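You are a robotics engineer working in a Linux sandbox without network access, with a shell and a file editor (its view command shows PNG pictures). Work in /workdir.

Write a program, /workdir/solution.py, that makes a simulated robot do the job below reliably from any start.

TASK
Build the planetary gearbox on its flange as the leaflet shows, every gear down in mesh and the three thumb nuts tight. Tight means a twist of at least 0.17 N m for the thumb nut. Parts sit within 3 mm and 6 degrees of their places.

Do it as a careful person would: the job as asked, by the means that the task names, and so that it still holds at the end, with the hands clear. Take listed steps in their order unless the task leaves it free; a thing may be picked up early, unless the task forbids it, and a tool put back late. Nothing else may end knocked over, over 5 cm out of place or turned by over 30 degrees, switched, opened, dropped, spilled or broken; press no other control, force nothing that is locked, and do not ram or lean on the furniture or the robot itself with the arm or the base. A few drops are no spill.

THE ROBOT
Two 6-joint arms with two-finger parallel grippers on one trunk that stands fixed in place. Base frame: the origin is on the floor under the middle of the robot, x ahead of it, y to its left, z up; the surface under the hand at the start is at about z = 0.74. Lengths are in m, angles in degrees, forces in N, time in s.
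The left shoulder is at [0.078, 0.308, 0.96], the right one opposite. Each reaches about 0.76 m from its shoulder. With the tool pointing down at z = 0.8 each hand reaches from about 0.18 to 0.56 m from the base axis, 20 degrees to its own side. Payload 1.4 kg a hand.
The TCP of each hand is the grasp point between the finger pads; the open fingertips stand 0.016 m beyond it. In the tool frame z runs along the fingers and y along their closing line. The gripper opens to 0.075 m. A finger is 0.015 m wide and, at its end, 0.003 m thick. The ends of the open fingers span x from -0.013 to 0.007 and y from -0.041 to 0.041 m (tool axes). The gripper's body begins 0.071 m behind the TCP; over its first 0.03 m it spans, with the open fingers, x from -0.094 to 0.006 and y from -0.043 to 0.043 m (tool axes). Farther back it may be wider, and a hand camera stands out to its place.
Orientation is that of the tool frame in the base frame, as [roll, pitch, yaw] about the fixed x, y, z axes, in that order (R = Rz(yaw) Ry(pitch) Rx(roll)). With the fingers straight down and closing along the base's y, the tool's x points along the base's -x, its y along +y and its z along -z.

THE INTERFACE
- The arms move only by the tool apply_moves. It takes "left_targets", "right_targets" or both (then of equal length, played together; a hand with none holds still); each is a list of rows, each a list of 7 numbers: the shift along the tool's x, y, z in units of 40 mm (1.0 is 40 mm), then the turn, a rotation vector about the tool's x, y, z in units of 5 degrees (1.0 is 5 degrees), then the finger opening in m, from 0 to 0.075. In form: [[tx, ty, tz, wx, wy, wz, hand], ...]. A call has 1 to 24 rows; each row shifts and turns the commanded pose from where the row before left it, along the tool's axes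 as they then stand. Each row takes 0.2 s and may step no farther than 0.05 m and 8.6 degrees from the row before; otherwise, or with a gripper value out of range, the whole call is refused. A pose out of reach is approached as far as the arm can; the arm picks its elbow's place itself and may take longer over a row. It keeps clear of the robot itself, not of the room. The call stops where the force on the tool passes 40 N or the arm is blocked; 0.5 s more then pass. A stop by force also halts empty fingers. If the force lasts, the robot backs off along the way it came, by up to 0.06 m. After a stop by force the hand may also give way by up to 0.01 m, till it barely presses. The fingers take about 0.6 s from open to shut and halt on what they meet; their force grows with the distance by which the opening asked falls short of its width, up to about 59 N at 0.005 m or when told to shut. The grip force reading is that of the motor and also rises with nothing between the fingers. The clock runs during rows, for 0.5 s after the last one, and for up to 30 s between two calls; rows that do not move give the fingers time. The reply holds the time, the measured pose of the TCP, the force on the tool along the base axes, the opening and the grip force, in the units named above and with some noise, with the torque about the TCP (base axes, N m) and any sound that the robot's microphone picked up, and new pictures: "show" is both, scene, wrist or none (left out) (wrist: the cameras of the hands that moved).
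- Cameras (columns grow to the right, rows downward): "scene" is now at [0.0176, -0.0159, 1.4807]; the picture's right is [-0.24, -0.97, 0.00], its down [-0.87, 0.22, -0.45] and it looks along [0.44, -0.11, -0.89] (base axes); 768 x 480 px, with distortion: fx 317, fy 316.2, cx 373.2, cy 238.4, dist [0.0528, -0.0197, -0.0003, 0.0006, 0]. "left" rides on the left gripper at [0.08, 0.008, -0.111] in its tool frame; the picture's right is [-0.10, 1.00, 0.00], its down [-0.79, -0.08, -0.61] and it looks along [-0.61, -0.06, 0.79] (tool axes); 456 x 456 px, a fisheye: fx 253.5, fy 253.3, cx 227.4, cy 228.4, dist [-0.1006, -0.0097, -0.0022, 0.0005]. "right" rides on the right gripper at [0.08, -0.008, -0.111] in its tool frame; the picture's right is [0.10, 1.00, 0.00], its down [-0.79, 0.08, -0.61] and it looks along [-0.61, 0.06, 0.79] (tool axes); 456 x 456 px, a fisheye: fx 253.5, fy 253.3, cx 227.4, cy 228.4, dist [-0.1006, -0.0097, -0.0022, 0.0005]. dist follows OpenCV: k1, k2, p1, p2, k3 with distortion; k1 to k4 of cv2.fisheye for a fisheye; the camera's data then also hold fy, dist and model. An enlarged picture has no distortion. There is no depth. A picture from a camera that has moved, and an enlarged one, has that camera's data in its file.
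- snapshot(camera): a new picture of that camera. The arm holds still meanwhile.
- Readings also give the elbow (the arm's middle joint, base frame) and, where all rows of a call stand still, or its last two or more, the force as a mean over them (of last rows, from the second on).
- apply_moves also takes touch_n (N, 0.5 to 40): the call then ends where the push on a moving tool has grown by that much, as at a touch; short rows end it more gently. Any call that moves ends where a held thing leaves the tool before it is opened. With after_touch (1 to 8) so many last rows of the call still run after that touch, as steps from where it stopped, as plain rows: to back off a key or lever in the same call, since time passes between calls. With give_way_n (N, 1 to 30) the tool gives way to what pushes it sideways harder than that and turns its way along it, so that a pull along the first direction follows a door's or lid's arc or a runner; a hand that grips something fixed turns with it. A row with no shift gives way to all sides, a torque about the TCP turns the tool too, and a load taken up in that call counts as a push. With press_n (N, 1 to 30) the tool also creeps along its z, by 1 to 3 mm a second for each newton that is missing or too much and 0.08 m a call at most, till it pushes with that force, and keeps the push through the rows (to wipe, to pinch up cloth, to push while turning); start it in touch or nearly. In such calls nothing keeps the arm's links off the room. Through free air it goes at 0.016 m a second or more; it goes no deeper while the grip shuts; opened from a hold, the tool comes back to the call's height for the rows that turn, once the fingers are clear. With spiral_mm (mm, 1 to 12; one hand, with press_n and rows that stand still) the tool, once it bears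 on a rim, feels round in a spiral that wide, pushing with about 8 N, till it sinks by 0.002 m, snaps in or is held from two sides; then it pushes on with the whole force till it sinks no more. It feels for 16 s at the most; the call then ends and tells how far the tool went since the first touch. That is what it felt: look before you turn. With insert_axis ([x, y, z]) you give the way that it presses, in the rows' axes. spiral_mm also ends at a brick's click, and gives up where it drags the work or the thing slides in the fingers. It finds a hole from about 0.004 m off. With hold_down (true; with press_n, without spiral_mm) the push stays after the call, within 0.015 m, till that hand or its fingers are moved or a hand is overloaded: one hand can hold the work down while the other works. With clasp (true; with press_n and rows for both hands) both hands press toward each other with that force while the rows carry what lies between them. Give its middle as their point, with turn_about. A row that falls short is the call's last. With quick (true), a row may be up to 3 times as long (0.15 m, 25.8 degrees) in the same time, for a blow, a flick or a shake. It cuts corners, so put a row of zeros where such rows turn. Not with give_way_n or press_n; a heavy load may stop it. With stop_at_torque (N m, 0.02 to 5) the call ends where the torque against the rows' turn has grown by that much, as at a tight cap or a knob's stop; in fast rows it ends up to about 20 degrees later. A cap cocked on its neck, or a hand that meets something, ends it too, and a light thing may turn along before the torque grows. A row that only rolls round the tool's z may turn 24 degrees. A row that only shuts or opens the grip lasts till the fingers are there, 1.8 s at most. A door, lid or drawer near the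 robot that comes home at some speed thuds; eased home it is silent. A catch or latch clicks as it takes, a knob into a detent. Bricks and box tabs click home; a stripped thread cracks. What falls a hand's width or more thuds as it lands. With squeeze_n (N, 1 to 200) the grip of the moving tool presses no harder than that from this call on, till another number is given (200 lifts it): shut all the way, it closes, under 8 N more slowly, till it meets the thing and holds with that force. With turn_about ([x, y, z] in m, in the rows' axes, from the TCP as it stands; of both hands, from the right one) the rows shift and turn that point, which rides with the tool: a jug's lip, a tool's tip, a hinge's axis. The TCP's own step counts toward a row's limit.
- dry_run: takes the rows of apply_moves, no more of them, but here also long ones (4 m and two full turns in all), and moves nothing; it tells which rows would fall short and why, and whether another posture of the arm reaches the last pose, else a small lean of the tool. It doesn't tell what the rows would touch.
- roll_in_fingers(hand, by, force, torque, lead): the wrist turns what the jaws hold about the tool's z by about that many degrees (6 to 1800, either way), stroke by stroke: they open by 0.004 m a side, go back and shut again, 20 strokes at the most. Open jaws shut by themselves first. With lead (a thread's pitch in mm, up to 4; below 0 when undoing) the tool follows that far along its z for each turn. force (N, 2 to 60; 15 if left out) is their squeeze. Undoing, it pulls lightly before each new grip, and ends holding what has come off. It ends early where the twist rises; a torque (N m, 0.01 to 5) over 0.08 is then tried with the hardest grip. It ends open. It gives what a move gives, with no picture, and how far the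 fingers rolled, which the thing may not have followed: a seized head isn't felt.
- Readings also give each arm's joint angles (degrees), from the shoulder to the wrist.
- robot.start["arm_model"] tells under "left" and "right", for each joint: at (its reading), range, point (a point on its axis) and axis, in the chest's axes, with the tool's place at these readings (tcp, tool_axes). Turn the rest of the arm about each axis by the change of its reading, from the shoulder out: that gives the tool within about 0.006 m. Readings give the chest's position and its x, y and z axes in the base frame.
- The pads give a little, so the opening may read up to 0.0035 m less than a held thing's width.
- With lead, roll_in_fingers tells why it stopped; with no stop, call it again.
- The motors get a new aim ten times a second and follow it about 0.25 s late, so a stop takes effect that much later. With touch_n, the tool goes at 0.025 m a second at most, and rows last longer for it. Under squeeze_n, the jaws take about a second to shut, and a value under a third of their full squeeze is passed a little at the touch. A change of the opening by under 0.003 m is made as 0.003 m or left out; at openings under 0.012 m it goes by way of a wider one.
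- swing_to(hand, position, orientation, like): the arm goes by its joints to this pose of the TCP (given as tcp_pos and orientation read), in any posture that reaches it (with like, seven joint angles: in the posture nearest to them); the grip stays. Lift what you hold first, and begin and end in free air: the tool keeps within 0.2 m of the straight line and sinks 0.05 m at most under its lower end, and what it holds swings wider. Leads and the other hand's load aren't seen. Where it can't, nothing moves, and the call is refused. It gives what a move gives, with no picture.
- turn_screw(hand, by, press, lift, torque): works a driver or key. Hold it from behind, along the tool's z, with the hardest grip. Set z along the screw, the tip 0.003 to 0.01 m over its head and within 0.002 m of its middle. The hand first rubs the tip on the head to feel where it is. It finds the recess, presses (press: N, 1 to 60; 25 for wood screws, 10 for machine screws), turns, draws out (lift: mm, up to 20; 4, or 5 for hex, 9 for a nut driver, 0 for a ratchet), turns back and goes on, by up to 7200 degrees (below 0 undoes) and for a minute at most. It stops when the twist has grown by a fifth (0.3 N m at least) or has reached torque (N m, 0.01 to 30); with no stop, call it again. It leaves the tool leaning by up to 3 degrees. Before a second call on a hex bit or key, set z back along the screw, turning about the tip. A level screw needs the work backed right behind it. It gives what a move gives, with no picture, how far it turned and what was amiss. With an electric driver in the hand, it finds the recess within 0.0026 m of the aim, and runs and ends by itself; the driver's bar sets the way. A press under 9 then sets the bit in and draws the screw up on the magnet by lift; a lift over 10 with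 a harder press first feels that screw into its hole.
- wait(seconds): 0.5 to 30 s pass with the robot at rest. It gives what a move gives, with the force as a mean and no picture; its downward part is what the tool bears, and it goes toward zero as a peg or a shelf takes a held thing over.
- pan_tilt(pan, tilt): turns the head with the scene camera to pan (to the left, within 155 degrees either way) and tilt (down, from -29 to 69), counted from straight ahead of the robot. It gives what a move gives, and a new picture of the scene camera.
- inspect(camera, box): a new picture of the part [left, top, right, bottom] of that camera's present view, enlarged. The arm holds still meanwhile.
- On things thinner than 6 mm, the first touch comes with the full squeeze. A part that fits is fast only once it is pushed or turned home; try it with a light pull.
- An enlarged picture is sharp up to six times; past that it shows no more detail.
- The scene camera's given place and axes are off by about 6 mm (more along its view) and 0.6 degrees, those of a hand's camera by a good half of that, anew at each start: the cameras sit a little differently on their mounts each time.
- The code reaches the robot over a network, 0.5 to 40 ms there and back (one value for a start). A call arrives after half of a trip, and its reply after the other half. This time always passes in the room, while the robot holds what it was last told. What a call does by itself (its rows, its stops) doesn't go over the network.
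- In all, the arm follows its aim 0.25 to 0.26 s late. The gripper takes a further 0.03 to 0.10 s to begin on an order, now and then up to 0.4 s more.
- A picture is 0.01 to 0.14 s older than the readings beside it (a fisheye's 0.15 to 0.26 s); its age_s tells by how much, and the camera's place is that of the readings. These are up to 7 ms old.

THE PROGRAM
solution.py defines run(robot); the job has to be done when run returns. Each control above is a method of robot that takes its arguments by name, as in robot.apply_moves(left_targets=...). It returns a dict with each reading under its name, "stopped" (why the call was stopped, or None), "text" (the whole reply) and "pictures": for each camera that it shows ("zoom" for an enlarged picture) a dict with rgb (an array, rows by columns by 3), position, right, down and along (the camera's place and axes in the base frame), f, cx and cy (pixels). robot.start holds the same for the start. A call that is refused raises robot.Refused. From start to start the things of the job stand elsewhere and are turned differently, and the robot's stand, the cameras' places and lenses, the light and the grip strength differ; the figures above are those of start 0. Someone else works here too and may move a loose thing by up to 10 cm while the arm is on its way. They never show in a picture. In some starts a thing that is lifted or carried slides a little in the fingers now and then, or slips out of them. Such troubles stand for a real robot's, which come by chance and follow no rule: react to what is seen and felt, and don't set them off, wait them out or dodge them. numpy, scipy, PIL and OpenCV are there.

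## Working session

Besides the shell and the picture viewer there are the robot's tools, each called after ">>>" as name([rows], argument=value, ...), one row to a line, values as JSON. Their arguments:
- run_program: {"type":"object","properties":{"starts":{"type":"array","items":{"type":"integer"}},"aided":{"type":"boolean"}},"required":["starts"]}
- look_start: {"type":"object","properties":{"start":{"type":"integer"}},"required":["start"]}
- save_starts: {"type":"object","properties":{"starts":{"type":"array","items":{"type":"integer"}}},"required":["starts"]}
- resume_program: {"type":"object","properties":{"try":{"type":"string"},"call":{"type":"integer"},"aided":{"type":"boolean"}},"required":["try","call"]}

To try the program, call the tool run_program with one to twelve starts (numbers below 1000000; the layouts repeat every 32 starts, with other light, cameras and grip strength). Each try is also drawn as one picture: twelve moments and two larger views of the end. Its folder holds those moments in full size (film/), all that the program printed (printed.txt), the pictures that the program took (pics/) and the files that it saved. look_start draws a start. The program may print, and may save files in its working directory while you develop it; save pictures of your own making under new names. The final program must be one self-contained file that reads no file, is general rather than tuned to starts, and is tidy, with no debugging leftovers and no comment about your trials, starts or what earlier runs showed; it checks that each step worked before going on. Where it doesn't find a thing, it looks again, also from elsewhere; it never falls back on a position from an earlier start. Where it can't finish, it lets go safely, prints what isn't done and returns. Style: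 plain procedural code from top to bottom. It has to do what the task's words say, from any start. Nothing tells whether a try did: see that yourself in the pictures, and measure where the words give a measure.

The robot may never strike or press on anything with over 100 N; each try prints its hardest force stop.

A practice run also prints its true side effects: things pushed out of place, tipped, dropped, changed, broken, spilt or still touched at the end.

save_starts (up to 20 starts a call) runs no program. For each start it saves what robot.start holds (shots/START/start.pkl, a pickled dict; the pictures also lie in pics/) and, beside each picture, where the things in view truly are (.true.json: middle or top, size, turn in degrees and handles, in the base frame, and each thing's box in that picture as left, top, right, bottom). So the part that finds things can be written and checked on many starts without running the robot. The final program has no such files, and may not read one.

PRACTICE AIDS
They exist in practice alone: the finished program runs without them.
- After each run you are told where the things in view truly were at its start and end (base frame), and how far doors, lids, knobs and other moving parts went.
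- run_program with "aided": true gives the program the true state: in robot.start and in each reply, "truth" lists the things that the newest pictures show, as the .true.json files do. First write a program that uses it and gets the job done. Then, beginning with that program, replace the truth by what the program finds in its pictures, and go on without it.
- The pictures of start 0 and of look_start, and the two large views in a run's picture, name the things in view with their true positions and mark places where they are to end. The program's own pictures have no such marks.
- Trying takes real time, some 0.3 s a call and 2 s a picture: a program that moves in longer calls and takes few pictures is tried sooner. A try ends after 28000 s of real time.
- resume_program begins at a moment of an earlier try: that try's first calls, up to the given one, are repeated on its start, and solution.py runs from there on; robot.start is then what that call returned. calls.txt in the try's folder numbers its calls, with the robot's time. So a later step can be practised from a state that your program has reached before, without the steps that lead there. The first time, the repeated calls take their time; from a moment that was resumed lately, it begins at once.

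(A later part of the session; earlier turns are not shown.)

```bash
cd /workdir; cat src/80_build.py src/85_nuts.py
```

```text
# ---------------------------------------------------------------- building the gearbox

STEPS = ["bush", "blue", "ring"] + ["planet"] * 3 + ["orange", "ring"] + ["planet"] * 3 + ["red", "cover"] + ["nut"] * 3
# The height of a part's underside above the table at home in the first stage (a nut's at the thread), and how deep it goes in.
HOME = {"bush": 10.4, "blue": 6.0, "ring": 20.0, "planet": 36.0, "orange": 38.0, "red": 62.0, "cover": 72.0, "nut": 92.0}
DEPTH = {"bush": 9.6, "blue": 22.0, "planet": 16.0, "orange": 16.0, "red": 18.0}
TURNS_FREELY = ("bush", "blue", "nut")
ORANGE_TEETH = 15 * DEG


def next_kind():
    return (STEPS + [None])[len(stack())]


def top_carrier():
    carriers = the("blue", "stack") + the("orange", "stack")
    return carriers[-1] if carriers else None


def meshed_planet(carrier, ring, third):
    """The pose of a planet on one of a carrier's pins with its teeth in the gaps of a ring's."""
    way, gap = yaw_of(carrier) + third, yaw_of(ring)
    return frame(apply(carrier, polar(PIN_RADIUS, third)) * [1, 1, 0] + (ring[2, 3] + HOME["planet"] - HOME["ring"]) * UP, turn((0, 0, 3 * gap - 2 * way)))


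def seats_for(kind):
    """All poses in which the next part of this kind is at home, and how far above them it first meets the work."""
    F, rings = the("flange")[0]["T"], the("ring", "stack")
    centre = shifted(F, HOME[kind] * UP)
    if kind == "planet":
        taken_pins = [planet["third"] for planet in the("planet", "stack") if planet["carrier"] is top_carrier()]
        homes = [meshed_planet(top_carrier()["T"], rings[-1]["T"], third) for third in THIRDS if third not in taken_pins]
    elif kind in ("orange", "red"):
        teeth = 4 * yaw_of(top_carrier()["T"]) - 3 * yaw_of(rings[-1]["T"]) + 15 * DEG - ORANGE_TEETH * (kind == "orange")
        homes = [upright(*top_carrier()["T"][:2, 3], centre[2, 3], teeth)]
    elif kind == "nut":
        studs = [centre @ frame(polar(STUD_RADIUS, third)) for third in THIRDS]
        homes = [S for S in studs if all(norm((S - nut["T"])[:2, 3]) > 20 for nut in the("nut", "stack"))]
    elif kind == "blue":
        homes = [upright(*the("bush")[0]["T"][:2, 3], centre[2, 3])]
    else:
        homes = [shifted(centre, STAGE_HEIGHT * len(rings) * (kind == "ring") * UP)]
    step = 10 if kind in TURNS_FREELY else 120 if kind in ("ring", "cover") else 30
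    seats = [S @ upright(yaw=yaw * DEG) for S in homes for yaw in range(0, 360, step)]
    return seats, DEPTH.get(kind, TABLE + STUD_TOP - seats[0][2, 3])


def nearest_seat(kind, T):
    seats, depth = seats_for(kind)
    S = min(seats, key=lambda S: norm((S - T)[:2, 3]) + abs(wrap(yaw_of(S) - yaw_of(T))) / DEG / 10)
    return (upright(*S[:3, 3], yaw_of(T)) if kind in TURNS_FREELY else S), depth


def see_work(arm, view=None):
    """Measures the flange and how the top carrier stands. Returns the view, and what takes the model's frame to the hand's."""
    flange = the("flange")[0]
    view = locate(arm, flange, 4 if arm["landmark"] is flange else 10, view) or locate(arm, flange, 30)
    if view is None:
        raise RuntimeError("the flange is not where it was")
    local = view["seen at"] @ inverse(flange["T"])
    carrier = top_carrier()
    if carrier and not the("cover", "stack"):
        planets = [planet for planet in the("planet", "stack") if planet["carrier"] is carrier]
        others = [(SHAPES[thing["kind"]], local @ thing["T"]) for thing in [flange] + stack() if not any(thing is own for own in [carrier] + planets)]
        group = [(SHAPES[carrier["kind"]], np.eye(4))] + [(HUB, inverse(carrier["T"]) @ planet["T"]) for planet in planets]
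        fit, support, _ = search([view], group, spun(local @ carrier["T"], 24 * DEG, 2 * DEG), disc_of_shifts(1, 0.7), 0.8, allowed(0.5, 0.3, 0.4, 1.5), others, 2)
        trace("   carrier", support, difference(inverse(local) @ fit, carrier["T"]) / SC)  #DBG
        trace_fit(view, group, fit, others, support)  #DBG
        if support > 0.4:
            fit = inverse(local) @ fit
            carrier["T"] = upright(*fit[:2, 3], carrier["T"][2, 3], yaw_of(fit))
            for planet in planets:
                planet["T"] = meshed_planet(carrier["T"], the("ring", "stack")[-1]["T"], planet["third"])
    return view, local


def aim_at_seat(arm, near):
    """Looks at the work and the held part. Returns the tool's pose with that part at home, the seat, and its depth."""
    thing = arm["held"]
    if not check_hold(arm):
        raise RuntimeError(f"the {thing['kind']} can't be made out in the fingers")
    local = see_work(arm)[1]
    S, depth = nearest_seat(thing["kind"], near)
    return local @ S @ inverse(arm["hold"]), S, depth


def over_work(arm, T):
    """The pose T raised till the hand and its load clear the studs, and drawn in if the arm can't get that high."""
    lift = max(0, STUD_TOP + 16 - lowest(T, arm["width"], load_boxes(arm))) * UP
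    for inward in range(0, 100, 10):
        U = shifted(T, lift - polar(inward, bearing(arm, T[:3, 3])))
        if reachable(arm, U) is not None:
            return U
    raise RuntimeError("the work is out of reach")


def line_up(arm, S, offset):
    """Brings the held part just over its seat, so that turning the shoulder alone takes it in. Returns as aim_at_seat."""
    T, S, depth = aim_at_seat(arm, S)
    underside = arm["hold"][:3, 3]
    for _ in range(4):
        entry = shifted(T, depth * UP + offset)
        q = joints_for(arm, entry, arm["now"])
        if q is None:
            raise RuntimeError("the work is out of reach")
        hover = true_pose(arm, q - np.eye(6)[1] * 5.5 / distance_from(arm, entry[:3, 3]))
        miss = difference(hover, tool_now(arm))
        if norm(miss[:2]) > 3 or abs(miss[2]) > 3 or norm(miss[3:]) > 2 * DEG:
            if miss[2] < -25:
                go_straight(arm, shifted(hover, -miss[2] * 0.8 * UP), 8, hold=0)
            if not go_straight(arm, hover, 7):
                raise RuntimeError("the hand could not get down to the work")
            relax(arm)
            T, S, depth = aim_at_seat(arm, S)
        elif settle(arm, entry, underside, allowed(0.45, 0.45, 0.9, 0.45 if arm["held"]["kind"] in ("ring", "cover") else 1.5), 1) > 2:
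            T, S, depth = aim_at_seat(arm, S)
        else:
            break
    return T, S, depth


def dip(arm, T):
    """Turns the shoulder alone till the tool would be as low as T."""
    drop = (tool_now(arm)[2, 3] - T[2, 3]) / -jacobian(arm, arm["now"])[2, 1]
    aims = [leading_aim(arm, arm["now"] + np.eye(6)[1] * drop * share, np.eye(6)[1]) for share in (0.2, 0.5, 0.8, 1, 1, 1)]
    if send(arm, aims):
        raise RuntimeError("the hand was stopped on its way down")


def note_built(thing, S):
    thing["T"], thing["where"] = S, "stack"
    if thing["kind"] == "planet":
        thing["carrier"] = top_carrier()
        thing["third"] = min(THIRDS, key=lambda third: norm((apply(top_carrier()["T"], polar(PIN_RADIUS, third)) - S[:3, 3])[:2]))
    things[:] = [other for other in things if other is not thing] + [thing]


def fit_in(arm, S):
    """Puts the held part on its seat and lets go."""
    kind = arm["held"]["kind"]
    travel(arm, over_work(arm, S @ inverse(arm["hold"])))
    felt = np.zeros(3)
    for offset in [np.zeros(3)] * 3 + [polar(0.8, way * DEG) for way in (0, 180, 90, 270)]:
        T, S, depth = line_up(arm, S, felt + offset)
        sight = (tool_now(arm) @ arm["mount"])[:3, 3] - (T @ arm["hold"])[:3, 3] - depth * UP
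        dip(arm, shifted(T, (depth - 3) * UP))
        trace("   dipped", float(tool_now(arm)[2, 3] - T[2, 3] - depth), difference(tool_now(arm) @ arm["hold"], T @ arm["hold"]) / SC)  #DBG
        left = lower(arm, T, 7 if depth < 25 else 12, (0.5 if kind in ("ring", "cover") else 2.5) * DEG, depth)
        trace("FIT", kind, "left", float(left), "of", float(depth))  #DBG
        if left < (4.5 if kind in ("planet", "orange", "red") else 2.5):
            break
        if abs(left - depth) < 3.5:
            # Pictures misjudge mostly the distance along the line of sight, and the height of the touch shows by how much.
            felt = sight / sight[2] * np.clip(left - depth + 0.2, -1.5, 1.8)
        relax(arm)
        go_straight(arm, shifted(T, (depth + 6) * UP), 6)
        relax(arm)
    else:
        raise RuntimeError(f"the {kind} would not go in")
    relax(arm)
    thing = let_go(arm, "work", 3.5)
    note_built(thing, S)
    go_straight(arm, shifted(T, 8 * UP), 5, hold=0)
    go_straight(arm, over_work(arm, T), 10)
    relax(arm)
    return thing


def check_seated(arm, thing):
    """Makes sure that a part that was just built in is down on its seat."""
    view, local = see_work(arm)
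    kind = thing["kind"]
    others = [(SHAPES[other["kind"]], local @ other["T"]) for other in the("flange") + stack() if other is not thing]
    poses = spun(local @ thing["T"], {"blue": 20, "orange": 16, "planet": 10, "red": 15}.get(kind, 0) * DEG, 4 * DEG)
    T, support, _ = search([view], group_of(thing), poses, disc_of_shifts(2.5, 1.2, np.arange(-3, 20.0, 1.5)), 1.2, allowed(1, 5, 1.5, 3), others)
    off = difference(inverse(local) @ T, thing["T"])
    trace("SEATED", kind, "sup", support, off / SC)  #DBG
    trace_fit(view, group_of(thing), T, others, support, "seated")  #DBG
    if support < LEAST_SUPPORT - 0.12:
        lose(thing, "is not in its place")
    if off[2] > 4.5:
        thing["T"], thing["where"] = inverse(local) @ T, "work"
        raise RuntimeError(f"the {kind} is not down in its place")
    thing["T"] = nudged(thing["T"], off * [1, 1, 0, 0, 0, kind in PERIOD])


def plan_building(kind, parts, hands=HANDS):
    seats, depth = seats_for(kind)
    for thing in parts:
        leans = BUILDING_LEANS if stands(thing) else (-16, -8) + BUILDING_LEANS
        plan = plan_transfer(thing, [(0, S) for S in seats], leans, True, hands, depth + 14)
        if plan:
            return (thing, *plan)
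    return None


def build_next():
    """Does one piece of the next step: builds its part in, or else moves it to where that can be done."""
    kind = next_kind()
    parts = the(kind, "work") or sorted(the(kind, "table"), key=lambda thing: min(distance_from(arm, thing["T"][:3, 3]) for arm in builders({"kind": kind})))
    if not parts:
        raise RuntimeError(f"no {kind} was found")
    plan = plan_building(kind, parts)
    if plan:
        thing, arm, G, _ = plan
        look_first(arm, thing, G)
        plan = plan_building(kind, [thing], [arm["hand"]])
        parts = [thing]
    if not plan or (whim() > 6.5 and stands(parts[0])):
        return shift_thing(parts[0])
    thing, arm, G, S = plan
    trace("BUILD", len(stack()), kind, arm["hand"], thing["T"][:2, 3], "lean", tilt_of(G @ frame(R=POINTING_DOWN)) / DEG, "twist", wrap(heading_of(S @ G) - bearing(arm, S[:3, 3])) / DEG)  #DBG
    take(arm, thing, G)
    check_seated(arm, fit_in(arm, S))


# ---------------------------------------------------------------- screwing the nuts down

PITCH, NUT_DOWN = 0.8, 87.0
FULL_TWIST = 105 * DEG
TIGHT = 0.3  # N m


def at_nut(arm, p, twist):
    """The tool's pose for turning the nut whose underside is at p, facing away from the arm's foot by twist."""
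    return tool_pose(p + 6.0 * UP, bearing(arm, p) + twist) @ frame(-PAD)


def stroke(arm, p, twist, to, press=0.0):
    """Turns the hand round the nut at p from one twist to another. Returns the reading of the torque against it."""
    path = [arm["now"]]
    for share in eased(int(abs(to - twist) / (7.5 * DEG))):
        path.append(joints_for(arm, at_nut(arm, p, twist + (to - twist) * share), path[-1]))
        if path[-1] is None:
            raise RuntimeError("a nut is out of reach")
    if drive(arm, path[1:], free=not press, press=press):
        raise RuntimeError("the hand was stopped at a nut")
    trace("   stroke %.0f" % ((to - twist) / DEG), (difference(tool_now(arm), at_nut(arm, p, to)) / SC)[[0, 1, 2, 5]], "lead", (arm["aim"] - arm["now"]) / DEG, "M", float(arm["moment"][2]), "F", arm["force"])  #DBG
    return arm["moment"][2]


def see_nut(arm, p):
    """Finds the nut near p. Returns its place, and its height above the table, which the stud's tip in its bore shows."""
    view, group = look(arm, p + 8 * UP, 24), [(SHAPES["nut"], np.eye(4))]
    T, support, _ = search([view], group, [frame(p)], disc_of_shifts(10, 1), 1, allowed(4, 1, 0.7, 3))
    tip, tip_support, _ = search([view], [(TIP, np.eye(4))], [T @ frame(13.5 * UP)], np.outer(np.arange(-4, 4, 0.25), T[:3, 2]), 0.3,
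                                 allowed(0.15, 3, 0.1, 0.1), [(SHAPES["nut"], T)])
    trace_fit(view, group, T, [], support, "nut")  #DBG
    trace_fit(view, [(TIP, np.eye(4))], tip, [(SHAPES["nut"], T)], tip_support, "tip")  #DBG
    trace("NUT height", float(STUD_TOP - (inverse(T) @ tip)[2, 3]), "sup", support, tip_support, T[:3, 3] - p, [(t["centre"], t["yaw"]) for t in CUR["truth"] or [] if t["name"] == "gearbox flange"])  #DBG
    if support < 0.35 or tip_support < 0.45:
        raise RuntimeError("a nut can't be made out on its stud")
    return T[:3, 3], STUD_TOP - (inverse(T) @ tip)[2, 3]


def tighten(arm, p, friction):
    """Turns the gripped nut in small steps, bearing down so that the gearbox stays put. Returns the last twist, and whether it got tight."""
    twist, torques = FULL_TWIST, [0.0]
    while twist > -FULL_TWIST + 12 * DEG and min(torques[-2:]) < TIGHT:
        step = (12 if max(torques[-2:]) < 0.09 else 4) * DEG
        torques.append(stroke(arm, p, twist, twist - step, np.clip(10 + 35 * max(torques), 10, 19)) - friction)
        twist -= step
    return twist, min(torques[-2:]) >= TIGHT


def screw_down(nut):
    """Runs a nut down its thread stroke by stroke, and tightens it."""
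    p = nut["T"][:3, 3]
    able = [arm for arm in arms.values() if all(can_work_at(arm, at_nut(arm, p, twist), 8, 0) for twist in (-FULL_TWIST, 0, FULL_TWIST))]
    if not able:
        raise RuntimeError("a nut is out of reach")
    arm = min(able, key=lambda arm: abs(distance_from(arm, p) - 350))
    trace("SCREW", arm["hand"], p, float(distance_from(arm, p)))  #DBG
    travel(arm, over_work(arm, at_nut(arm, p, FULL_TWIST)), opening_for("nut", 10))
    p = apply(see_work(arm)[1], nut["T"][:3, 3])
    floor = p[2] - (nut["T"][2, 3] - TABLE)
    if not go_straight(arm, at_nut(arm, p, FULL_TWIST), 6):
        raise RuntimeError("the hand could not get down to a nut")
    readings = nut.setdefault("readings", [])
    for _ in range(20):
        relax(arm)
        p, height = see_nut(arm, p)
        p[2], nut["T"][2, 3] = floor + height, TABLE + height
        if nut.get("tight"):
            break
        settle(arm, at_nut(arm, p, FULL_TWIST), PAD, allowed(1.2, 1.6, 0.9, 4))
        set_grip(arm, 0)
        if abs(arm["width"] - GRIP["nut"][3]) > 4:
            raise RuntimeError("the fingers did not close on a nut")
        friction = np.median(readings) if len(readings) > 2 else 0.1
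        if height < NUT_DOWN + 0.45 or (readings and readings[-1] > friction + 0.14):
            twist, nut["tight"] = tighten(arm, p, friction)
        else:
            twist = max(-FULL_TWIST, FULL_TWIST - (height - NUT_DOWN - 0.2) / PITCH * 2 * np.pi)
            readings.append(stroke(arm, p, FULL_TWIST, twist, 8))
        relax(arm)
        regain_aim(arm)
        set_grip(arm, opening_for("nut", 10))
        p = np.r_[apply(tool_now(arm), PAD)[:2], p[2]]
        if not nut.get("tight"):
            stroke(arm, p, twist, FULL_TWIST)
    rise(arm, 35)
    set_landmark(arm, the("flange")[0], 6, 8 * DEG)
    if not nut.get("tight"):
        raise RuntimeError("a nut would not get tight")
    if height > NUT_DOWN + 1.5:
        nut["tight"] = False
        raise RuntimeError("a nut jams before it is down")
```

```bash
cd /workdir; cat src/87_hunt.py src/90_run.py; cat dev/slip.py dev/main.py /tmp/x.py
```

```text
# ---------------------------------------------------------------- looking for parts that have dropped or been moved

def look_from(arm, p, heading, lean, height, back):
    """Takes the hand to a pose so far back from p, or as near to that as it can. Returns whether there was one."""
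    way = bearing(arm, p)
    for inward in sorted(range(-100, 300, 20), key=abs):
        spot = p - polar(back, way + heading * DEG) - polar(inward, way)
        T = tool_pose((spot[0], spot[1], height), way + heading * DEG, lean * DEG)
        if reachable(arm, T) is not None and clearance(T, OPEN, obstacles()) > 30:
            travel(arm, T, OPEN)
            return True
    return False


def known_bodies(view, p, local):
    """The shapes of the known things round p, with their poses as a view shows them."""
    bodies = []
    for thing in things:
        if thing["kind"] != "leaflet" and norm((thing["T"][:3, 3] - p)[:2]) < 170:
            T = local @ thing["T"]
            if thing["where"] != "stack" and thing["kind"] != "flange":
                fit, support, _ = search([view], group_of(thing), spun(T, 10 * DEG, 5 * DEG), disc_of_shifts(9, 2), 2, allowed(5, 3, 1, 8), tries=2)
                T = fit if support > LEAST_SUPPORT else T
            bodies.append((SHAPES[thing["kind"]], T))
    return bodies


def without(view, bodies):
    """The view with the edges that the bodies explain left out of its edge maps."""
    unexplained = np.ones((8,) + view["image"].shape[:2], np.uint8)
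    for s, T in bodies:
        pixels, normals = pixels_and_normals(view, T, *visible_edges(view, [(s, np.eye(4))], T, [body for body in bodies if body[1] is not T]))
        for near in (-1, 0, 1):
            unexplained[((direction_of(normals) + near) % 8, *np.round(pixels).astype(int).T[::-1])] = 0
    return dict({key: value for key, value in view.items() if isinstance(key, str)},
                unexplained=[cv2.erode(layer, np.ones((5, 5))) for layer in unexplained])


def could_lie(kind, T, floor, bodies):
    """Whether a part at T would be over the table, neither sunk into anything nor afloat, and not one of the bodies itself."""
    skin = apply(T, SHAPES[kind]["skin"])
    points, middle = np.vstack([skin, apply(T, SHAPES[kind]["points"])]), apply(T, UP * HEIGHT[kind] / 2)
    sunk = sum(inside(s, apply(inverse(U), points), 2).mean() + inside(SHAPES[kind], apply(inverse(T) @ U, s["points"]), 2).sum() / len(points) for s, U in bodies)
    borne = skin[:, 2].min() < floor + 9 or any(inside(s, apply(inverse(U), points), -7).any() for s, U in bodies)
    apart = [middle - apply(U, UP * HEIGHT[kind] / 2) for s, U in bodies if s["kind"] == kind]
    twin = any(norm(d[:2]) < 0.9 * SIZE[kind] and abs(d[2]) < 0.7 * HEIGHT[kind] for d in apart)
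    return skin[:, 2].min() > floor - 9 and sunk < 0.03 and borne and not twin and room_to_edge(middle) > -5 and not on_leaflet(middle)


def fit_anyhow(view, kind, p, radius, top, bodies):
    """Finds a part in any pose within radius of p, on the table or on things up to the height top."""
    group, step, best = [(SHAPES[kind], np.eye(4))], max(2.5, SIZE[kind] / 14), (None, 0)
    shifts = disc_of_shifts(radius, step, np.linspace(0, top, int(top * SIZE[kind] / step / 250 + 1.7)))
    view = without(view, bodies)
    for tilts, tries in (([0], 6), (np.arange(1, 5 if kind == "planet" else 9) * 22.5, 20)):
        fits, tried = candidates([view], group, lying_poses(kind, p, tilts, 22.5), shifts, step, allowed(10, 25, 15, 15), bodies, tries), []
        for T, _, _ in sorted(fits, key=lambda fit: -fit[1]):
            waist = apply(T, WAIST[kind] * UP)
            if len(tried) < 4 and not any(norm(waist - other) < 5 and abs(axis @ T[:3, 2]) > 0.96 for other, axis in tried):
                tried.append((waist, T[:3, 2]))
                T, support = fit_closely(view, kind, T, 4, bodies)
                shown = len(visible_edges(view, group, T, bodies)[0]) / max(1, len(visible_edges(dict(view, blockers=[]), group, T)[0]))
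                if shown > 0.4 and could_lie(kind, T, p[2], bodies):
                    best = max(best, (T, support - 0.07 * tilt_of(T) / np.pi), key=lambda fit: fit[1])
        if best[1] > LEAST_SUPPORT + 0.2:
            break
    return best


def fit_at_seats(view, kind, local, bodies):
    """Finds the next part to be built in on its seat, or on its way down to it."""
    seats, depth = seats_for(kind)
    homes = {S[:2, 3].round().tobytes(): S for S in seats}.values()
    shifts = disc_of_shifts(2.5, 1.2, np.arange(-3, depth + 4, 1.5))
    fits = [search([view], [(SHAPES[kind], np.eye(4))], spun(local @ S, PERIOD.get(kind, 0) / 2 * DEG * (SIZE[kind] < 40), 4 * DEG), shifts, 1.2, allowed(2, 5, 4, 3), bodies)
            for S in homes]
    return max(fits, key=lambda fit: fit[1])[:2]


def note_found(arm, kind, T, local):
    """Measures a part that was just found, and notes whether it is at home, on the table or on something else."""
    thing = add_thing(kind, T)
    thing["where"] = "work"
    try:
        thing["T"] = T = inverse(local) @ find_loose(arm, thing)
    except RuntimeError:
        return work["lost"].pop()
    seat = nearest_seat(kind, T)[0] if kind == next_kind() else frame()
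    if norm((T - seat)[:2, 3]) < 5 and T[2, 3] - seat[2, 3] < 5 and tilt_of(T) < 7 * DEG:
        note_built(thing, seat)
    elif apply(T, SHAPES[kind]["skin"])[:, 2].min() < TABLE + 7 and norm((middle_of(thing) - middle_of(the("flange")[0]))[:2]) > 55 + SIZE[kind]:
        thing["T"], thing["where"] = level(T) if tilt_of(T) < 6 * DEG else T, "table"
    trace("FOUND", kind, thing["where"], T[:3, 3], "tilt", tilt_of(T) / DEG)  #DBG


def hunt(kind, p, radius, sides):
    """Looks with a hand's camera, from so many sides, for a missing part within radius of p."""
    arm = min(arms.values(), key=lambda arm: distance_from(arm, p))
    flange, p = the("flange")[0], np.r_[p[:2], TABLE]
    by_work = norm((flange["T"][:3, 3] - p)[:2]) < radius + 70
    top = 20 if not by_work else STUD_TOP if SIZE[kind] > 25 else max([20] + [thing["T"][2, 3] + HEIGHT[thing["kind"]] - TABLE for thing in stack()])
    for heading, lean, back in ((0, 0, -40), (50, 15, 10), (-50, 25, 40))[:sides]:
        if missing(kind) and look_from(arm, p, heading, lean, 900, back):
            local = see_work(arm)[1] if by_work else np.eye(4)
            view = look(arm, p + top / 2 * UP, radius + SIZE[kind])
            bodies = known_bodies(view, p, local)
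            T, support = fit_at_seats(view, kind, local, bodies) if by_work and kind == next_kind() else (None, 0)
            if support < LEAST_SUPPORT + 0.1:
                T, support = fit_anyhow(view, kind, apply(local, p), radius, top, bodies)
            trace("HUNT", kind, p[:2], "top", top, "sup", support, *([] if T is None else [T[:3, 3], "tilt", tilt_of(T) / DEG]))  #DBG
            LOG.append(dict(kind="hunt", n=view["number"], pose=view["pose"], what=kind, p=p, radius=radius, top=top, bodies=[(s["kind"], U) for s, U in bodies], blockers=[(None, view["blockers"][0][1])], T=T, support=support))  #DBG
            if support > LEAST_SUPPORT + 0.05:
                note_found(arm, kind, T, local)


def find_again(robot):
    """After a setback, finds the parts again: round where one was lost, with the head's camera, then wherever that shows a likely patch."""
    lost, work["lost"] = work["lost"], []
    for thing in lost:
        hunt(thing["kind"], middle_of(thing), 65, 1 if thing["where"] == "table" else 2)
    survey(robot)
    for arm in arms.values():
        if not arm["calibrated"]:
            calibrate(arm)
    for kind in GRIP:
        for p in [p for p in scene["spots"].get(kind, []) if not taken(kind, p)][:4] if missing(kind) else ():
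            hunt(kind, p, 30, 1)
        for p in [middle_of(thing) for thing in lost if thing["kind"] == kind] + [middle_of(the("flange")[0])] if missing(kind) else ():
            hunt(kind, p, 80, 3)


# ---------------------------------------------------------------- the job

def survey(robot):
    """Finds all loose things anew with the head's camera, from up to three sides."""
    for arm in arms.values():
        park(arm)
        arm["landmark"] = None
    before = [thing for thing in things if stands(thing) and thing["kind"] not in ("flange", "leaflet")]
    things[:] = [thing for thing in things if not any(thing is old for old in before)]
    flange_seen = False
    for pan, tilt in ((0, 58), (12, 52), (-12, 64)):
        flange_seen |= read_survey(survey_views(robot, pan, tilt))
        if flange_seen and not any(missing(kind) for kind in GRIP):
            break
    trace("SURVEY", flange_seen, "missing", {kind: missing(kind) for kind in COUNT if missing(kind)}, "lying", [(t["kind"], int(tilt_of(t["T"]) / DEG)) for t in things if tilt_of(t["T"]) > 0.1])  #DBG
    for old in before:
        if missing(old["kind"]) and not taken(old["kind"], old["T"][:3, 3]):
            things.append(old)
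    if not the("flange"):
        raise RuntimeError("the flange was not found")


def calibrate(arm):
    """Learns how the camera sits on the hand, then the arm's errors from looking at the flange from several sides."""
    flange = the("flange")[0]
    for aside in (0, 20, -20):
        travel(arm, tool_pose(out_from(arm, 330, arm["side"] * aside * DEG, 930), 0))
        if calibrate_mount(arm):
            break
    for heading, lean, height, back in ((0, 10, 905, 60), (0, 38, 900, 60), (65, 0, 890, 70), (0, 0, 890, 80), (-65, 0, 890, 70), (-20, 22, 920, 90)):
        if look_from(arm, middle_of(flange), heading, lean, height, back):
            locate(arm, flange)
    arm["calibrated"] = True


def prepare_work_spot():
    """Does one piece of bringing the flange to where it can be built on. Returns whether it is there."""
    flange = the("flange")[0]
    p = flange["T"][:3, 3].copy()
    if work["spot"] is None:
        work["spot"] = choose_work_spot()
        trace("SPOT", work["spot"])  #DBG
    for thing in things:
        if thing["where"] == "work" and thing["kind"] != next_kind():
            shift_thing(thing)
            return False
    handy = room_to_edge(p) > 60 and p[0] > 320 and 290 < min(distance_from(arm, p) for arm in arms.values()) < (410 if stack() else 400)
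    if handy and (stack() or norm(work["spot"] - p) < 45):
        work["spot"] = p
        return True
    loose, hinders = in_the_way([work["spot"]])
    for thing, hinder in zip(loose, hinders[0]):
        if hinder and thing["kind"] in GRIP:
            shift_thing(thing)
            return False
    draw_flange()
    if norm(flange["T"][:3, 3] - p) < 6:
        work["spot"] = None
        raise RuntimeError("the flange would not come nearer")
    return False


def free_hands():
    """Lifts the hands off whatever they were at, and puts down what they hold."""
    for arm in arms.values():
        if not arm["parked"]:
            regain_aim(arm)
            if arm["held"] and arm["width"] < EMPTY:
                forget(arm["held"])
            if not arm["held"] and arm["grip"] == 0:
                # Even shut fingers have room for a stud between them, and would lift the flange by it.
                set_grip(arm, np.clip(arm["width"] + 8, 14, OPEN))
            rise(arm, max(0, STUD_TOP + 12 - lowest(tool_now(arm), arm["width"], load_boxes(arm))))
            if arm["held"]:
                set_aside(arm)


def left_to_do():
    return ([f"build in the {kind}" for kind in STEPS[len(stack()):]]
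            + ["tighten a nut"] * (COUNT["nut"] - sum(bool(nut.get("tight")) for nut in the("nut", "stack"))))


def do_next_piece(robot):
    if work["unsure"]:
        free_hands()
        find_again(robot)
        work["unsure"] = False
    checkpoint(robot)  #DBG
    if prepare_work_spot():
        if next_kind():
            build_next()
        else:
            screw_down(next(nut for nut in the("nut", "stack") if not nut.get("tight")))


def run(robot):
    robot = Counting(robot)  #DBG
    things.clear()
    scene.update(lift=0.0, edges=None, spots={}, empty=[])
    work.update(spot=None, setbacks=0, unsure=True, lost=[])
    for hand in HANDS:
        if "STATE" in globals(): restore(robot, STATE); robot.calls = STATE_CALL; break  #DBG
        set_up_arm(robot, hand)
    for _ in range(150):
        count = len(left_to_do())
        if count == 0 or work["setbacks"] > 10:
            break
        try:
            do_next_piece(robot)
            work["setbacks"] *= len(left_to_do()) == count
        except (RuntimeError, ValueError, robot.Refused) as trouble:
            print("Setback:", trouble)
            trace("SETBACK", trouble, [line.split(", in ")[-1].split()[0] for line in traceback.format_exc().splitlines() if ", in " in line]); trace_end(robot)  #DBG
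            work.update(setbacks=work["setbacks"] + 1, unsure=True)
    for _ in range(3):
        try:
            free_hands()
            for arm in arms.values():
                park(arm)
            break
        except (RuntimeError, robot.Refused) as trouble:
            print("Setback:", trouble)
    print("Not done: " + ", ".join(left_to_do()) + "." if left_to_do() else "The gearbox is built and its nuts are tight.")


SLIP = dict(chance=0.45, thing=None, at=None, rng=None, count=0)


def _slipping(self, name):
    def call(**options):
        self.calls += 1
        if name != "apply_moves":
            return getattr(self.robot, name)(**options)
        key = [k for k in options if k.endswith("_targets")][0]
        arm = arms[key.split("_")[0]]
        if SLIP["rng"] is None:
            SLIP["rng"] = np.random.default_rng(int(abs(self.start["right_tcp_pos"][0]) * 1e4) + SLIP_SEED)
        if arm["held"] is not SLIP["thing"] and (arm["held"] or not any(a["held"] for a in arms.values())):
            SLIP["thing"] = arm["held"]
            SLIP["at"] = None
            if arm["held"] and SLIP["rng"].random() < SLIP["chance"] * (0.5 if arm["held"]["kind"] == "planet" else 1):
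                SLIP["at"] = arm["t"] + (SLIP["rng"].uniform(1, 8) if SLIP["rng"].random() < 0.6 else SLIP["rng"].uniform(8, 22))
        rows = options[key]
        if arm["held"] and arm["held"] is SLIP["thing"] and SLIP["at"] is not None and arm["t"] + 0.2 * len(rows) > SLIP["at"] and rows[0][6] == 0:
            k = int(np.clip((SLIP["at"] - arm["t"]) / 0.2, 0, len(rows) - 1))
            SLIP["at"] = None
            wide = min(0.075, arm["width"] / 1000 + 0.012)
            rows = [list(r) for r in rows[:k + 2]]
            for r in rows[k:]:
                r[6] = wide
            self.robot.apply_moves(**{key: rows[:24]})
            self.robot.apply_moves(**{key: [[0, 0, 0, 0, 0, 0, wide]] * 2})
            reply = self.robot.apply_moves(**{key: [[0, 0, 0, 0, 0, 0, 0]] * 4})
            self.calls += 2
            SLIP["count"] += 1
            trace("SLIPPED", arm["held"]["kind"], np.array(reply[arm["hand"] + "_tcp_pos"]) * 1000, "w", reply[arm["hand"] + "_width"] * 1000)
            return dict(reply, stopped="the held thing left the tool")
        return self.robot.apply_moves(**options)
    return call


Counting.__getattr__ = _slipping
SLIP_SEED = 0


def screw_down(nut):
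    nut["tight"] = True


_piece = do_next_piece
TIME_LIMIT = 4200


def do_next_piece(robot):
    if max(a["t"] for a in arms.values()) > TIME_LIMIT:
        raise KeyError("time limit")
    try:
        _piece(robot)
    except (RuntimeError, robot.Refused):
        raise
    except Exception:
        trace("BUG Error", traceback.format_exc())
        raise RuntimeError("bug")


print = lambda *a: trace("PRINT", *a)


_run = run


def run(robot):
    try:
        _run(robot)
    except Exception:
        trace(traceback.format_exc()); print(traceback.format_exc()[-500:])
    finally:
        trace_end(robot)

TIME_LIMIT = 2400
SLIP["chance"] = 0.36
SLIP_SEED = 1
```

```bash
cd /workdir; cat dev/l.sh; grep -v "   left\|   travel\|survey \|settled" runs/026_start65/log.txt | cut -c1-200 | head -70
```

```text
#!/bin/bash
# l.sh RUN START... : short log
r=$1; shift
for s in "$@"; do echo == $s; grep -E "${P:-BUILD|SHIFT|FIT|SEATED|stuck [3-9]|SPOT|DRAW|SCREW|SETBACK|SURVEY|HUNT|FOUND|Error|SLIPPED|STOP}" /workdir/runs/${r}_start$s/log.txt | grep -vE 'held thing left|SURVEY True missing \{\} lying \[\]|time limit' | sed -E "s/\['run', ('do_next_piece', )+/[/; s/'//g; s/ +/ /g; s/([0-9]{2})\.[0-9]*/\1/g" | cut -c1-${W:-150}; done
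  20.4 p7   SURVEY True missing {} lying []
  35.6 p9   mount left [-4.65 -0.07  5.74 -0.12 -0.    0.43] 0.97 0.97
  40.5 p10  locate left flange sup 0.79 miss [ -9.85   6.13 -11.25   0.29   2.13   1.86] surprise 0.74 radius 72.26
  45.7 p11  locate left flange sup 0.86 miss [-3.24 -3.17 -1.67 -0.69  0.67 -0.03] surprise 2.60 radius 12.46
  51.6 p12  locate left flange sup 0.87 miss [-2.53 -1.1  -2.   -0.01  0.37 -0.04] surprise 5.02 radius 8.00
  57.4 p13  locate left flange sup 0.91 miss [-0.93  2.15 -1.47  0.23  0.09 -0.01] surprise 5.54 radius 8.00
  63.0 p14  locate left flange sup 0.84 miss [ 1.11  0.96 -0.1   0.09 -0.09 -0.02] surprise 1.99 radius 8.00
  67.9 p15  locate left flange sup 0.89 miss [-0.51  0.47 -0.55  0.03  0.05  0.02] surprise 0.63 radius 8.00
  84.3 p17  mount right [-2.29 -3.63  0.86  0.12 -0.12 -0.19] 0.96 0.97
  89.6 p18  locate right flange sup 0.80 miss [-14.09  -9.1  -17.86  -1.06   3.04  -0.05] surprise 1.48 radius 74.29
  94.7 p19  locate right flange sup 0.87 miss [ 0.26 -0.89 -1.26 -0.14  0.14 -0.23] surprise 1.25 radius 15.66
 100.7 p20  locate right flange sup 0.90 miss [ 0.66 -1.89 -0.33 -0.11  0.01  0.17] surprise 3.21 radius 8.00
 106.4 p21  locate right flange sup 0.90 miss [-1.03  2.09 -0.12  0.12  0.02  0.25] surprise 2.29 radius 8.00
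 111.9 p22  locate right flange sup 0.89 miss [-0.75  1.15 -0.12  0.08  0.08 -0.13] surprise 2.50 radius 8.00
 116.9 p23  locate right flange sup 0.89 miss [-0.18  0.51  0.38  0.07 -0.01 -0.  ] surprise 0.38 radius 8.00
 116.9 p23  CHECKPOINT 86 built 0
 116.9 p23  SPOT [ 430. -170.  740.]
 121.8 p24  locate right ring sup 0.89 miss [-0.16 -1.42 -1.35 -0.17  0.17 -0.39] surprise 0.59 radius 15.96
 121.8 p24  FACE 0.89 0.80
 121.8 p24  SHIFT ring right [ 645.68 -119.25] to [ 442. -474.] lean 36.00 tilt 0.00 to 0.00
 125.6 p25  locate right ring sup 0.89 miss [-0.45  1.21  0.03 -0.03  0.06  0.08] surprise 0.81 radius 8.00
 125.6 p25  FACE 0.89 0.77
 132.4 p25  grip ring width 8.60 squeeze 56.40 [ 0.05 -0.9   1.09  0.    0.31  0.37]
 135.5 p26  hold ring sup 0.88 change [-6.12 -0.08  0.28  0.55 -0.09  9.78] tilt 1.03
 143.4 p27  hold ring sup 0.88 change [ 0.02  0.03  0.12  0.18 -0.12 -0.02] tilt 1.03
 147.0 p27     lower left 10.99 stuck 0 [-1.15  0.13 -0.08 -0.16 -0.  ] F [0.13 0.24 3.53]
 148.8 p27     lower left 10.97 stuck 1 [ 4.25 -2.41 -0.35 -0.55  0.1 ] F [-5.77  2.79  5.01]
 150.6 p27     lower left 11.21 stuck 2 [ 5.13 -3.53 -0.64 -1.17 -0.07] F [-0.04  0.13  6.92]
 156.2 p28  locate right ring sup 0.77 miss [ 4.95 -3.88  0.72 -0.32  0.14  0.13] surprise 2.13 radius 18.91
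 156.2 p28  FACE 0.78 0.71
 156.2 p28  CHECKPOINT 114 built 0
 162.7 p29  locate right red sup 0.76 miss [ 0.18  1.46  0.73  0.07 -0.02 -1.89] surprise 0.39 radius 14.00
 162.7 p29  SHIFT red right [485.14 -94.18] to [386. -26.] lean 10.00 tilt 0.00 to 0.00
 166.5 p30  locate right red sup 0.78 miss [-0.34  0.74  0.14  0.02 -0.05  0.01] surprise 0.48 radius 8.00
 173.5 p30  grip red width 8.60 squeeze 56.10 [-0.94  0.29  1.44 -0.14  0.05  0.15]
 176.6 p31  hold red sup 0.78 change [ 0.27  0.19 -0.03 -0.06 -0.14 -0.09] tilt 0.27
 181.9 p32  hold red sup 0.81 change [-0.01  0.1  -0.    0.12  0.04  0.11] tilt 0.19
 185.5 p32     lower left 12.68 stuck 0 [-1.08  0.91  0.04  0.04  0.11] F [0.03 0.41 2.16]
 187.3 p32     lower left 11.21 stuck 1 [ 0.37  1.99  0.35 -0.3   0.08] F [2.03 2.8  6.39]
 189.0 p32     lower left 11.29 stuck 2 [ 0.5   1.85  0.36 -0.29  0.02] F [-0.21 -0.51  6.58]
 194.9 p33  locate right red sup 0.80 miss [0.3  2.78 1.13 0.2  0.08 0.24] surprise 1.06 radius 14.00
 194.9 p33  CHECKPOINT 142 built 0
 200.4 p34  locate right planet sup 0.86 miss [-1.53 -0.22  0.53  0.01 -0.05 -5.68] surprise 1.56 radius 14.00
 200.4 p34  SHIFT planet right [ 536.89 -148.53] to [ 400. -292.] lean 20.00 tilt 0.00 to 0.00
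 205.0 p35  locate right planet sup 0.92 miss [ 0.1  -0.85  0.09  0.07 -0.03  0.07] surprise 0.69 radius 8.00
 213.2 p35  grip planet width 25.10 squeeze 56.10 [-1.44  0.26  1.31 -0.64 -0.08 -0.4 ]
 216.3 p36  hold planet sup 0.84 change [ 0.51  0.57 -0.22  0.45  0.35  0.54] tilt 0.34
 222.2 p37  hold planet sup 0.85 change [ 0.03 -0.02 -0.07 -0.24  0.37 -0.49] tilt 0.92
 225.8 p37     lower left 10.61 stuck 0 [-1.65  0.14  0.2   0.32 -0.08] F [0.68 0.79 3.25]
 227.6 p37     lower left 9.62 stuck 1 [-0.3   0.62  0.15  0.05 -0.02] F [-0.36  0.37  8.74]
 229.4 p37     lower left 9.67 stuck 2 [-0.28  0.68  0.16  0.06 -0.01] F [-1.86  0.2  10.46]
 235.0 p38  locate right planet sup 0.88 miss [-0.51  0.39  0.51 -0.07  0.03  0.4 ] surprise 0.14 radius 14.00
 235.0 p38  CHECKPOINT 171 built 0
 240.2 p39  locate right nut sup 0.78 miss [ 0.03  1.63 -0.13  0.02 -0.01 -0.  ] surprise 0.23 radius 14.00
 240.2 p39  SHIFT nut right [429.31 -72.97] to [ 456. -334.] lean 0.00 tilt 0.00 to 0.00
 243.9 p40  locate right nut sup 0.77 miss [-0.45  0.38  0.01  0.01 -0.    0.  ] surprise 0.26 radius 8.00
 248.8 p40  grip nut width 22.40 squeeze 56.50 [ 1.21  0.38  1.11  0.2  -0.19  0.07]
 252.0 p41  hold nut sup 0.82 change [ 0.32  0.19  0.1  -0.1  -0.09  0.  ] tilt 0.36
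 258.1 p42  hold nut sup 0.82 change [ 0.02 -0.07  0.01 -0.17 -0.2   0.  ] tilt 0.74
 261.7 p42     lower left 14.88 stuck 0 [ 3.78 -0.93 -0.13 -0.85  0.08] F [-1.65  0.44  1.99]
 263.5 p42     lower left 9.67 stuck 0 [-0.73 -0.23 -0.06 -0.25  0.09] F [ 0.41 -0.08  2.57]
 265.3 p42     lower left 9.80 stuck 1 [-0.81  0.16 -0.06 -0.21  0.18] F [ 1.37 -0.36  5.66]
 267.0 p42     lower left 9.80 stuck 2 [-0.73  0.31 -0.07 -0.22  0.2 ] F [-0.4  -0.22  5.4 ]
 272.6 p43  locate right nut sup 0.76 miss [-1.27 -0.16  0.31  0.   -0.01  0.  ] surprise 0.15 radius 14.00
 272.6 p43  CHECKPOINT 199 built 0
 272.6 p43  DRAW right [613.72  50.69] to [ 430. -170.] lean 36.00
 279.8 p44  locate right flange sup 0.90 miss [ 0.57 -0.5   0.12  0.17  0.24 -0.31] surprise 0.94 radius 14.00
 290.3 p44  grip flange width 4.60 squeeze 56.00 [-1.08 -0.75  1.46 -0.29 -0.05 -0.25]
 291.5 p44     pull [-25.04 -29.59  -0.03  -0.74   1.02   0.04] lead [-0.26 -1.08  1.05  0.95 -0.04 -0.25]
 292.6 p44     pull [-22.18 -28.75   0.19  -1.05   0.96  -0.08] lead [-0.53 -1.44  1.08  2.66  0.21 -0.66]
```

```bash
cd /workdir; grep -v "   left\|   travel\|survey \|settled\|locate" runs/026_start70/log.txt | cut -c1-200 | head -70
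```

```text
  21.6 p21  SURVEY True missing {'nut': 1} lying []
  42.2 p23  mount left [-4.12  2.19  1.28 -0.05 -0.25 -0.1 ] 0.96 0.81
  89.6 p31  mount right [-2.63  0.45  3.93 -0.06 -0.16 -0.06] 0.96 0.86
 138.3 p39  HUNT nut [496.13  52.33] top 20 sup 0.55 [492.06  54.11 757.21] tilt 12.01
 149.9 p41  HUNT nut [496.13  52.33] top 20 sup 0.64 [494.37  50.78 746.02] tilt 4.37
 149.9 p42  find nut 0.51 [  0.01  -4.19  -1.73 -13.09   3.61  -0.95] tilt 15.90
 163.1 p44  HUNT nut [496.13  52.33] top 20 sup 0.63 [494.4   60.91 760.4 ] tilt 14.54
 163.1 p45  find nut 0.53 [-0.42 -0.04 -0.26 -0.55  0.24  0.08] tilt 14.03
 163.1 p45  CHECKPOINT 122 built 0
 163.1 p45  SPOT [340.  70. 740.]
 176.1 p46  SHIFT cover left [315.61  55.63] to [330. 534.] lean 0.00 tilt 0.00 to 0.00
 188.4 p47  grip cover width 24.80 squeeze 60.50 [ 0.03  0.65 -0.45 -0.24  0.11  0.37]
 191.5 p48  hold cover sup 0.89 change [-0.01  0.09 -0.21 -0.07 -0.15 -0.34] tilt 0.28
 192.4 p48  SLIPPED cover [335.6  66.1 854.3] w 0.00
 196.6 p48  STOP/SOUND left the held thing left the tool []
 197.3 p48  PRINT Setback: the arm was stopped on its way
 197.3 p48  SETBACK the arm was stopped on its way ['run', 'do_next_piece', 'do_next_piece', 'prepare_work_spot', 'shift_thing', 'put_down', 'travel']
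 206.2 p49  HUNT cover [323.02  50.61] top 20 sup 0.81 [316.55  54.97 739.97] tilt 3.17
 206.2 p50  find cover 0.75 [ 1.3  -0.59  0.98 -1.44 -2.41 -0.25] tilt 0.41
 206.2 p50  FOUND cover table [317.85  54.38 740.96] tilt 0.41
 216.6 p71  SURVEY True missing {'nut': 1} lying []
 234.4 p73  HUNT nut [495.11  51.41] top 20 sup 0.68 [494.73  47.77 765.51] tilt 65.17
 234.4 p74  find nut 0.53 [ 0.3  -0.02  1.24 -1.62 -1.91  1.08] tilt 67.63
 244.5 p76  HUNT nut [495.11  51.41] top 20 sup 0.66 [494.79  50.87 754.52] tilt 29.92
 244.5 p77  find nut 0.52 [-0.38 -0.5   0.13 -1.58 -1.34 -1.12] tilt 30.69
 255.2 p79  HUNT nut [495.11  51.41] top 20 sup 0.63 [493.71  68.67 761.37] tilt 9.74
 255.2 p80  find nut 0.58 [ 0.54 -8.46 -2.21  3.94  1.55  0.2 ] tilt 13.86
 255.2 p80  FOUND nut work [494.44  60.22 759.09] tilt 13.99
 255.2 p80  CHECKPOINT 197 built 0
 265.5 p81  find nut 0.55 [-3.02  1.82  4.55  1.45  5.29  1.24] tilt 17.11
 265.5 p81  PRINT Setback: the nut is not where it was
 265.5 p81  SETBACK the nut is not where it was ['run', 'do_next_piece', 'do_next_piece', 'prepare_work_spot', 'shift_thing', 'look_first', 'find_loose', 'lose']
 274.8 p83  HUNT nut [494.71  58.7 ] top 20 sup 0.65 [492.28  50.68 763.14] tilt 30.51
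 274.8 p84  find nut 0.57 [ 1.83 -1.34 -3.33  0.6   0.54  0.06] tilt 29.71
 274.8 p84  FOUND nut work [494.07  49.8  759.63] tilt 29.64
 285.1 p91  SURVEY True missing {} lying [('nut', 29)]
 285.1 p91  CHECKPOINT 220 built 0
 299.7 p92  find nut 0.47 [-1.14  0.5  -4.38  6.96  5.65  0.96] tilt 20.91
 299.7 p92  PRINT Setback: the nut is not where it was
 299.7 p92  SETBACK the nut is not where it was ['run', 'do_next_piece', 'do_next_piece', 'prepare_work_spot', 'shift_thing', 'look_first', 'find_loose', 'lose']
 308.5 p94  HUNT nut [491.65  51.84] top 20 sup 0.58 [504.    50.47 752.68] tilt 84.60
 317.1 p96  HUNT nut [491.65  51.84] top 20 sup 0.65 [499.45  50.75 760.63] tilt 57.99
 317.1 p97  find nut 0.51 [ 1.55 -0.25 -3.14 -1.19  0.96 -1.49] tilt 56.79
 328.7 p118 SURVEY True missing {'nut': 1} lying []
 344.0 p120 HUNT nut [491.65  51.84] top 20 sup 0.63 [492.23  49.29 761.35] tilt 31.89
 344.0 p121 find nut 0.56 [ 0.32  0.05 -0.94  1.68 -1.75  1.44] tilt 31.28
 344.0 p121 FOUND nut work [492.49  49.34 760.5 ] tilt 31.25
 344.0 p121 CHECKPOINT 270 built 0
 353.1 p122 find nut 0.45 [-0.41  2.64  0.5  -3.39  2.91 -2.58] tilt 32.95
 353.1 p122 PRINT Setback: the nut is not where it was
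 353.1 p122 SETBACK the nut is not where it was ['run', 'do_next_piece', 'do_next_piece', 'prepare_work_spot', 'shift_thing', 'look_first', 'find_loose', 'lose']
 362.1 p124 HUNT nut [490.74  52.17] top 20 sup 0.52 [490.3   55.86 762.02] tilt 21.54
 369.9 p126 HUNT nut [490.74  52.17] top 20 sup 0.51 [491.02  51.88 760.81] tilt 16.18
 381.0 p147 SURVEY True missing {'nut': 1} lying []
 396.2 p149 HUNT nut [490.74  52.17] top 20 sup 0.64 [493.64  47.62 764.43] tilt 64.69
 396.2 p150 find nut 0.64 [-0.4  -0.11 -0.14 -1.29 -0.28 -1.31] tilt 65.86
 396.2 p150 FOUND nut work [493.31  47.53 764.58] tilt 65.93
 396.2 p150 CHECKPOINT 318 built 0
 407.8 p151 find nut 0.39 [  6.88 -12.38  -0.29  -4.16  -0.28  -5.36] tilt 69.47
 407.8 p151 PRINT Setback: the nut is not where it was
 407.8 p151 SETBACK the nut is not where it was ['run', 'do_next_piece', 'do_next_piece', 'prepare_work_spot', 'shift_thing', 'look_first', 'find_loose', 'lose']
 417.6 p153 HUNT nut [489.63  52.08] top 20 sup 0.57 [493.77  49.25 755.61] tilt 23.52
 425.6 p155 HUNT nut [489.63  52.08] top 20 sup 0.70 [496.6   47.99 749.46] tilt 29.25
 425.6 p156 find nut 0.59 [-2.68 -1.27  3.35 -1.79  3.22 -1.54] tilt 26.97
 425.6 p156 FOUND nut work [493.41  46.72 752.59] tilt 26.93
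 436.8 p163 SURVEY True missing {} lying [('nut', 26)]
 436.8 p163 CHECKPOINT 347 built 0
 450.8 p164 find nut 0.40 [  -6.53    4.73   14.79 -143.38   46.44  -75.75] tilt 152.34
 450.8 p164 PRINT Setback: the nut is not where it was
 450.8 p164 SETBACK the nut is not where it was ['run', 'do_next_piece', 'do_next_piece', 'prepare_work_spot', 'shift_thing', 'look_first', 'find_loose', 'lose']
```

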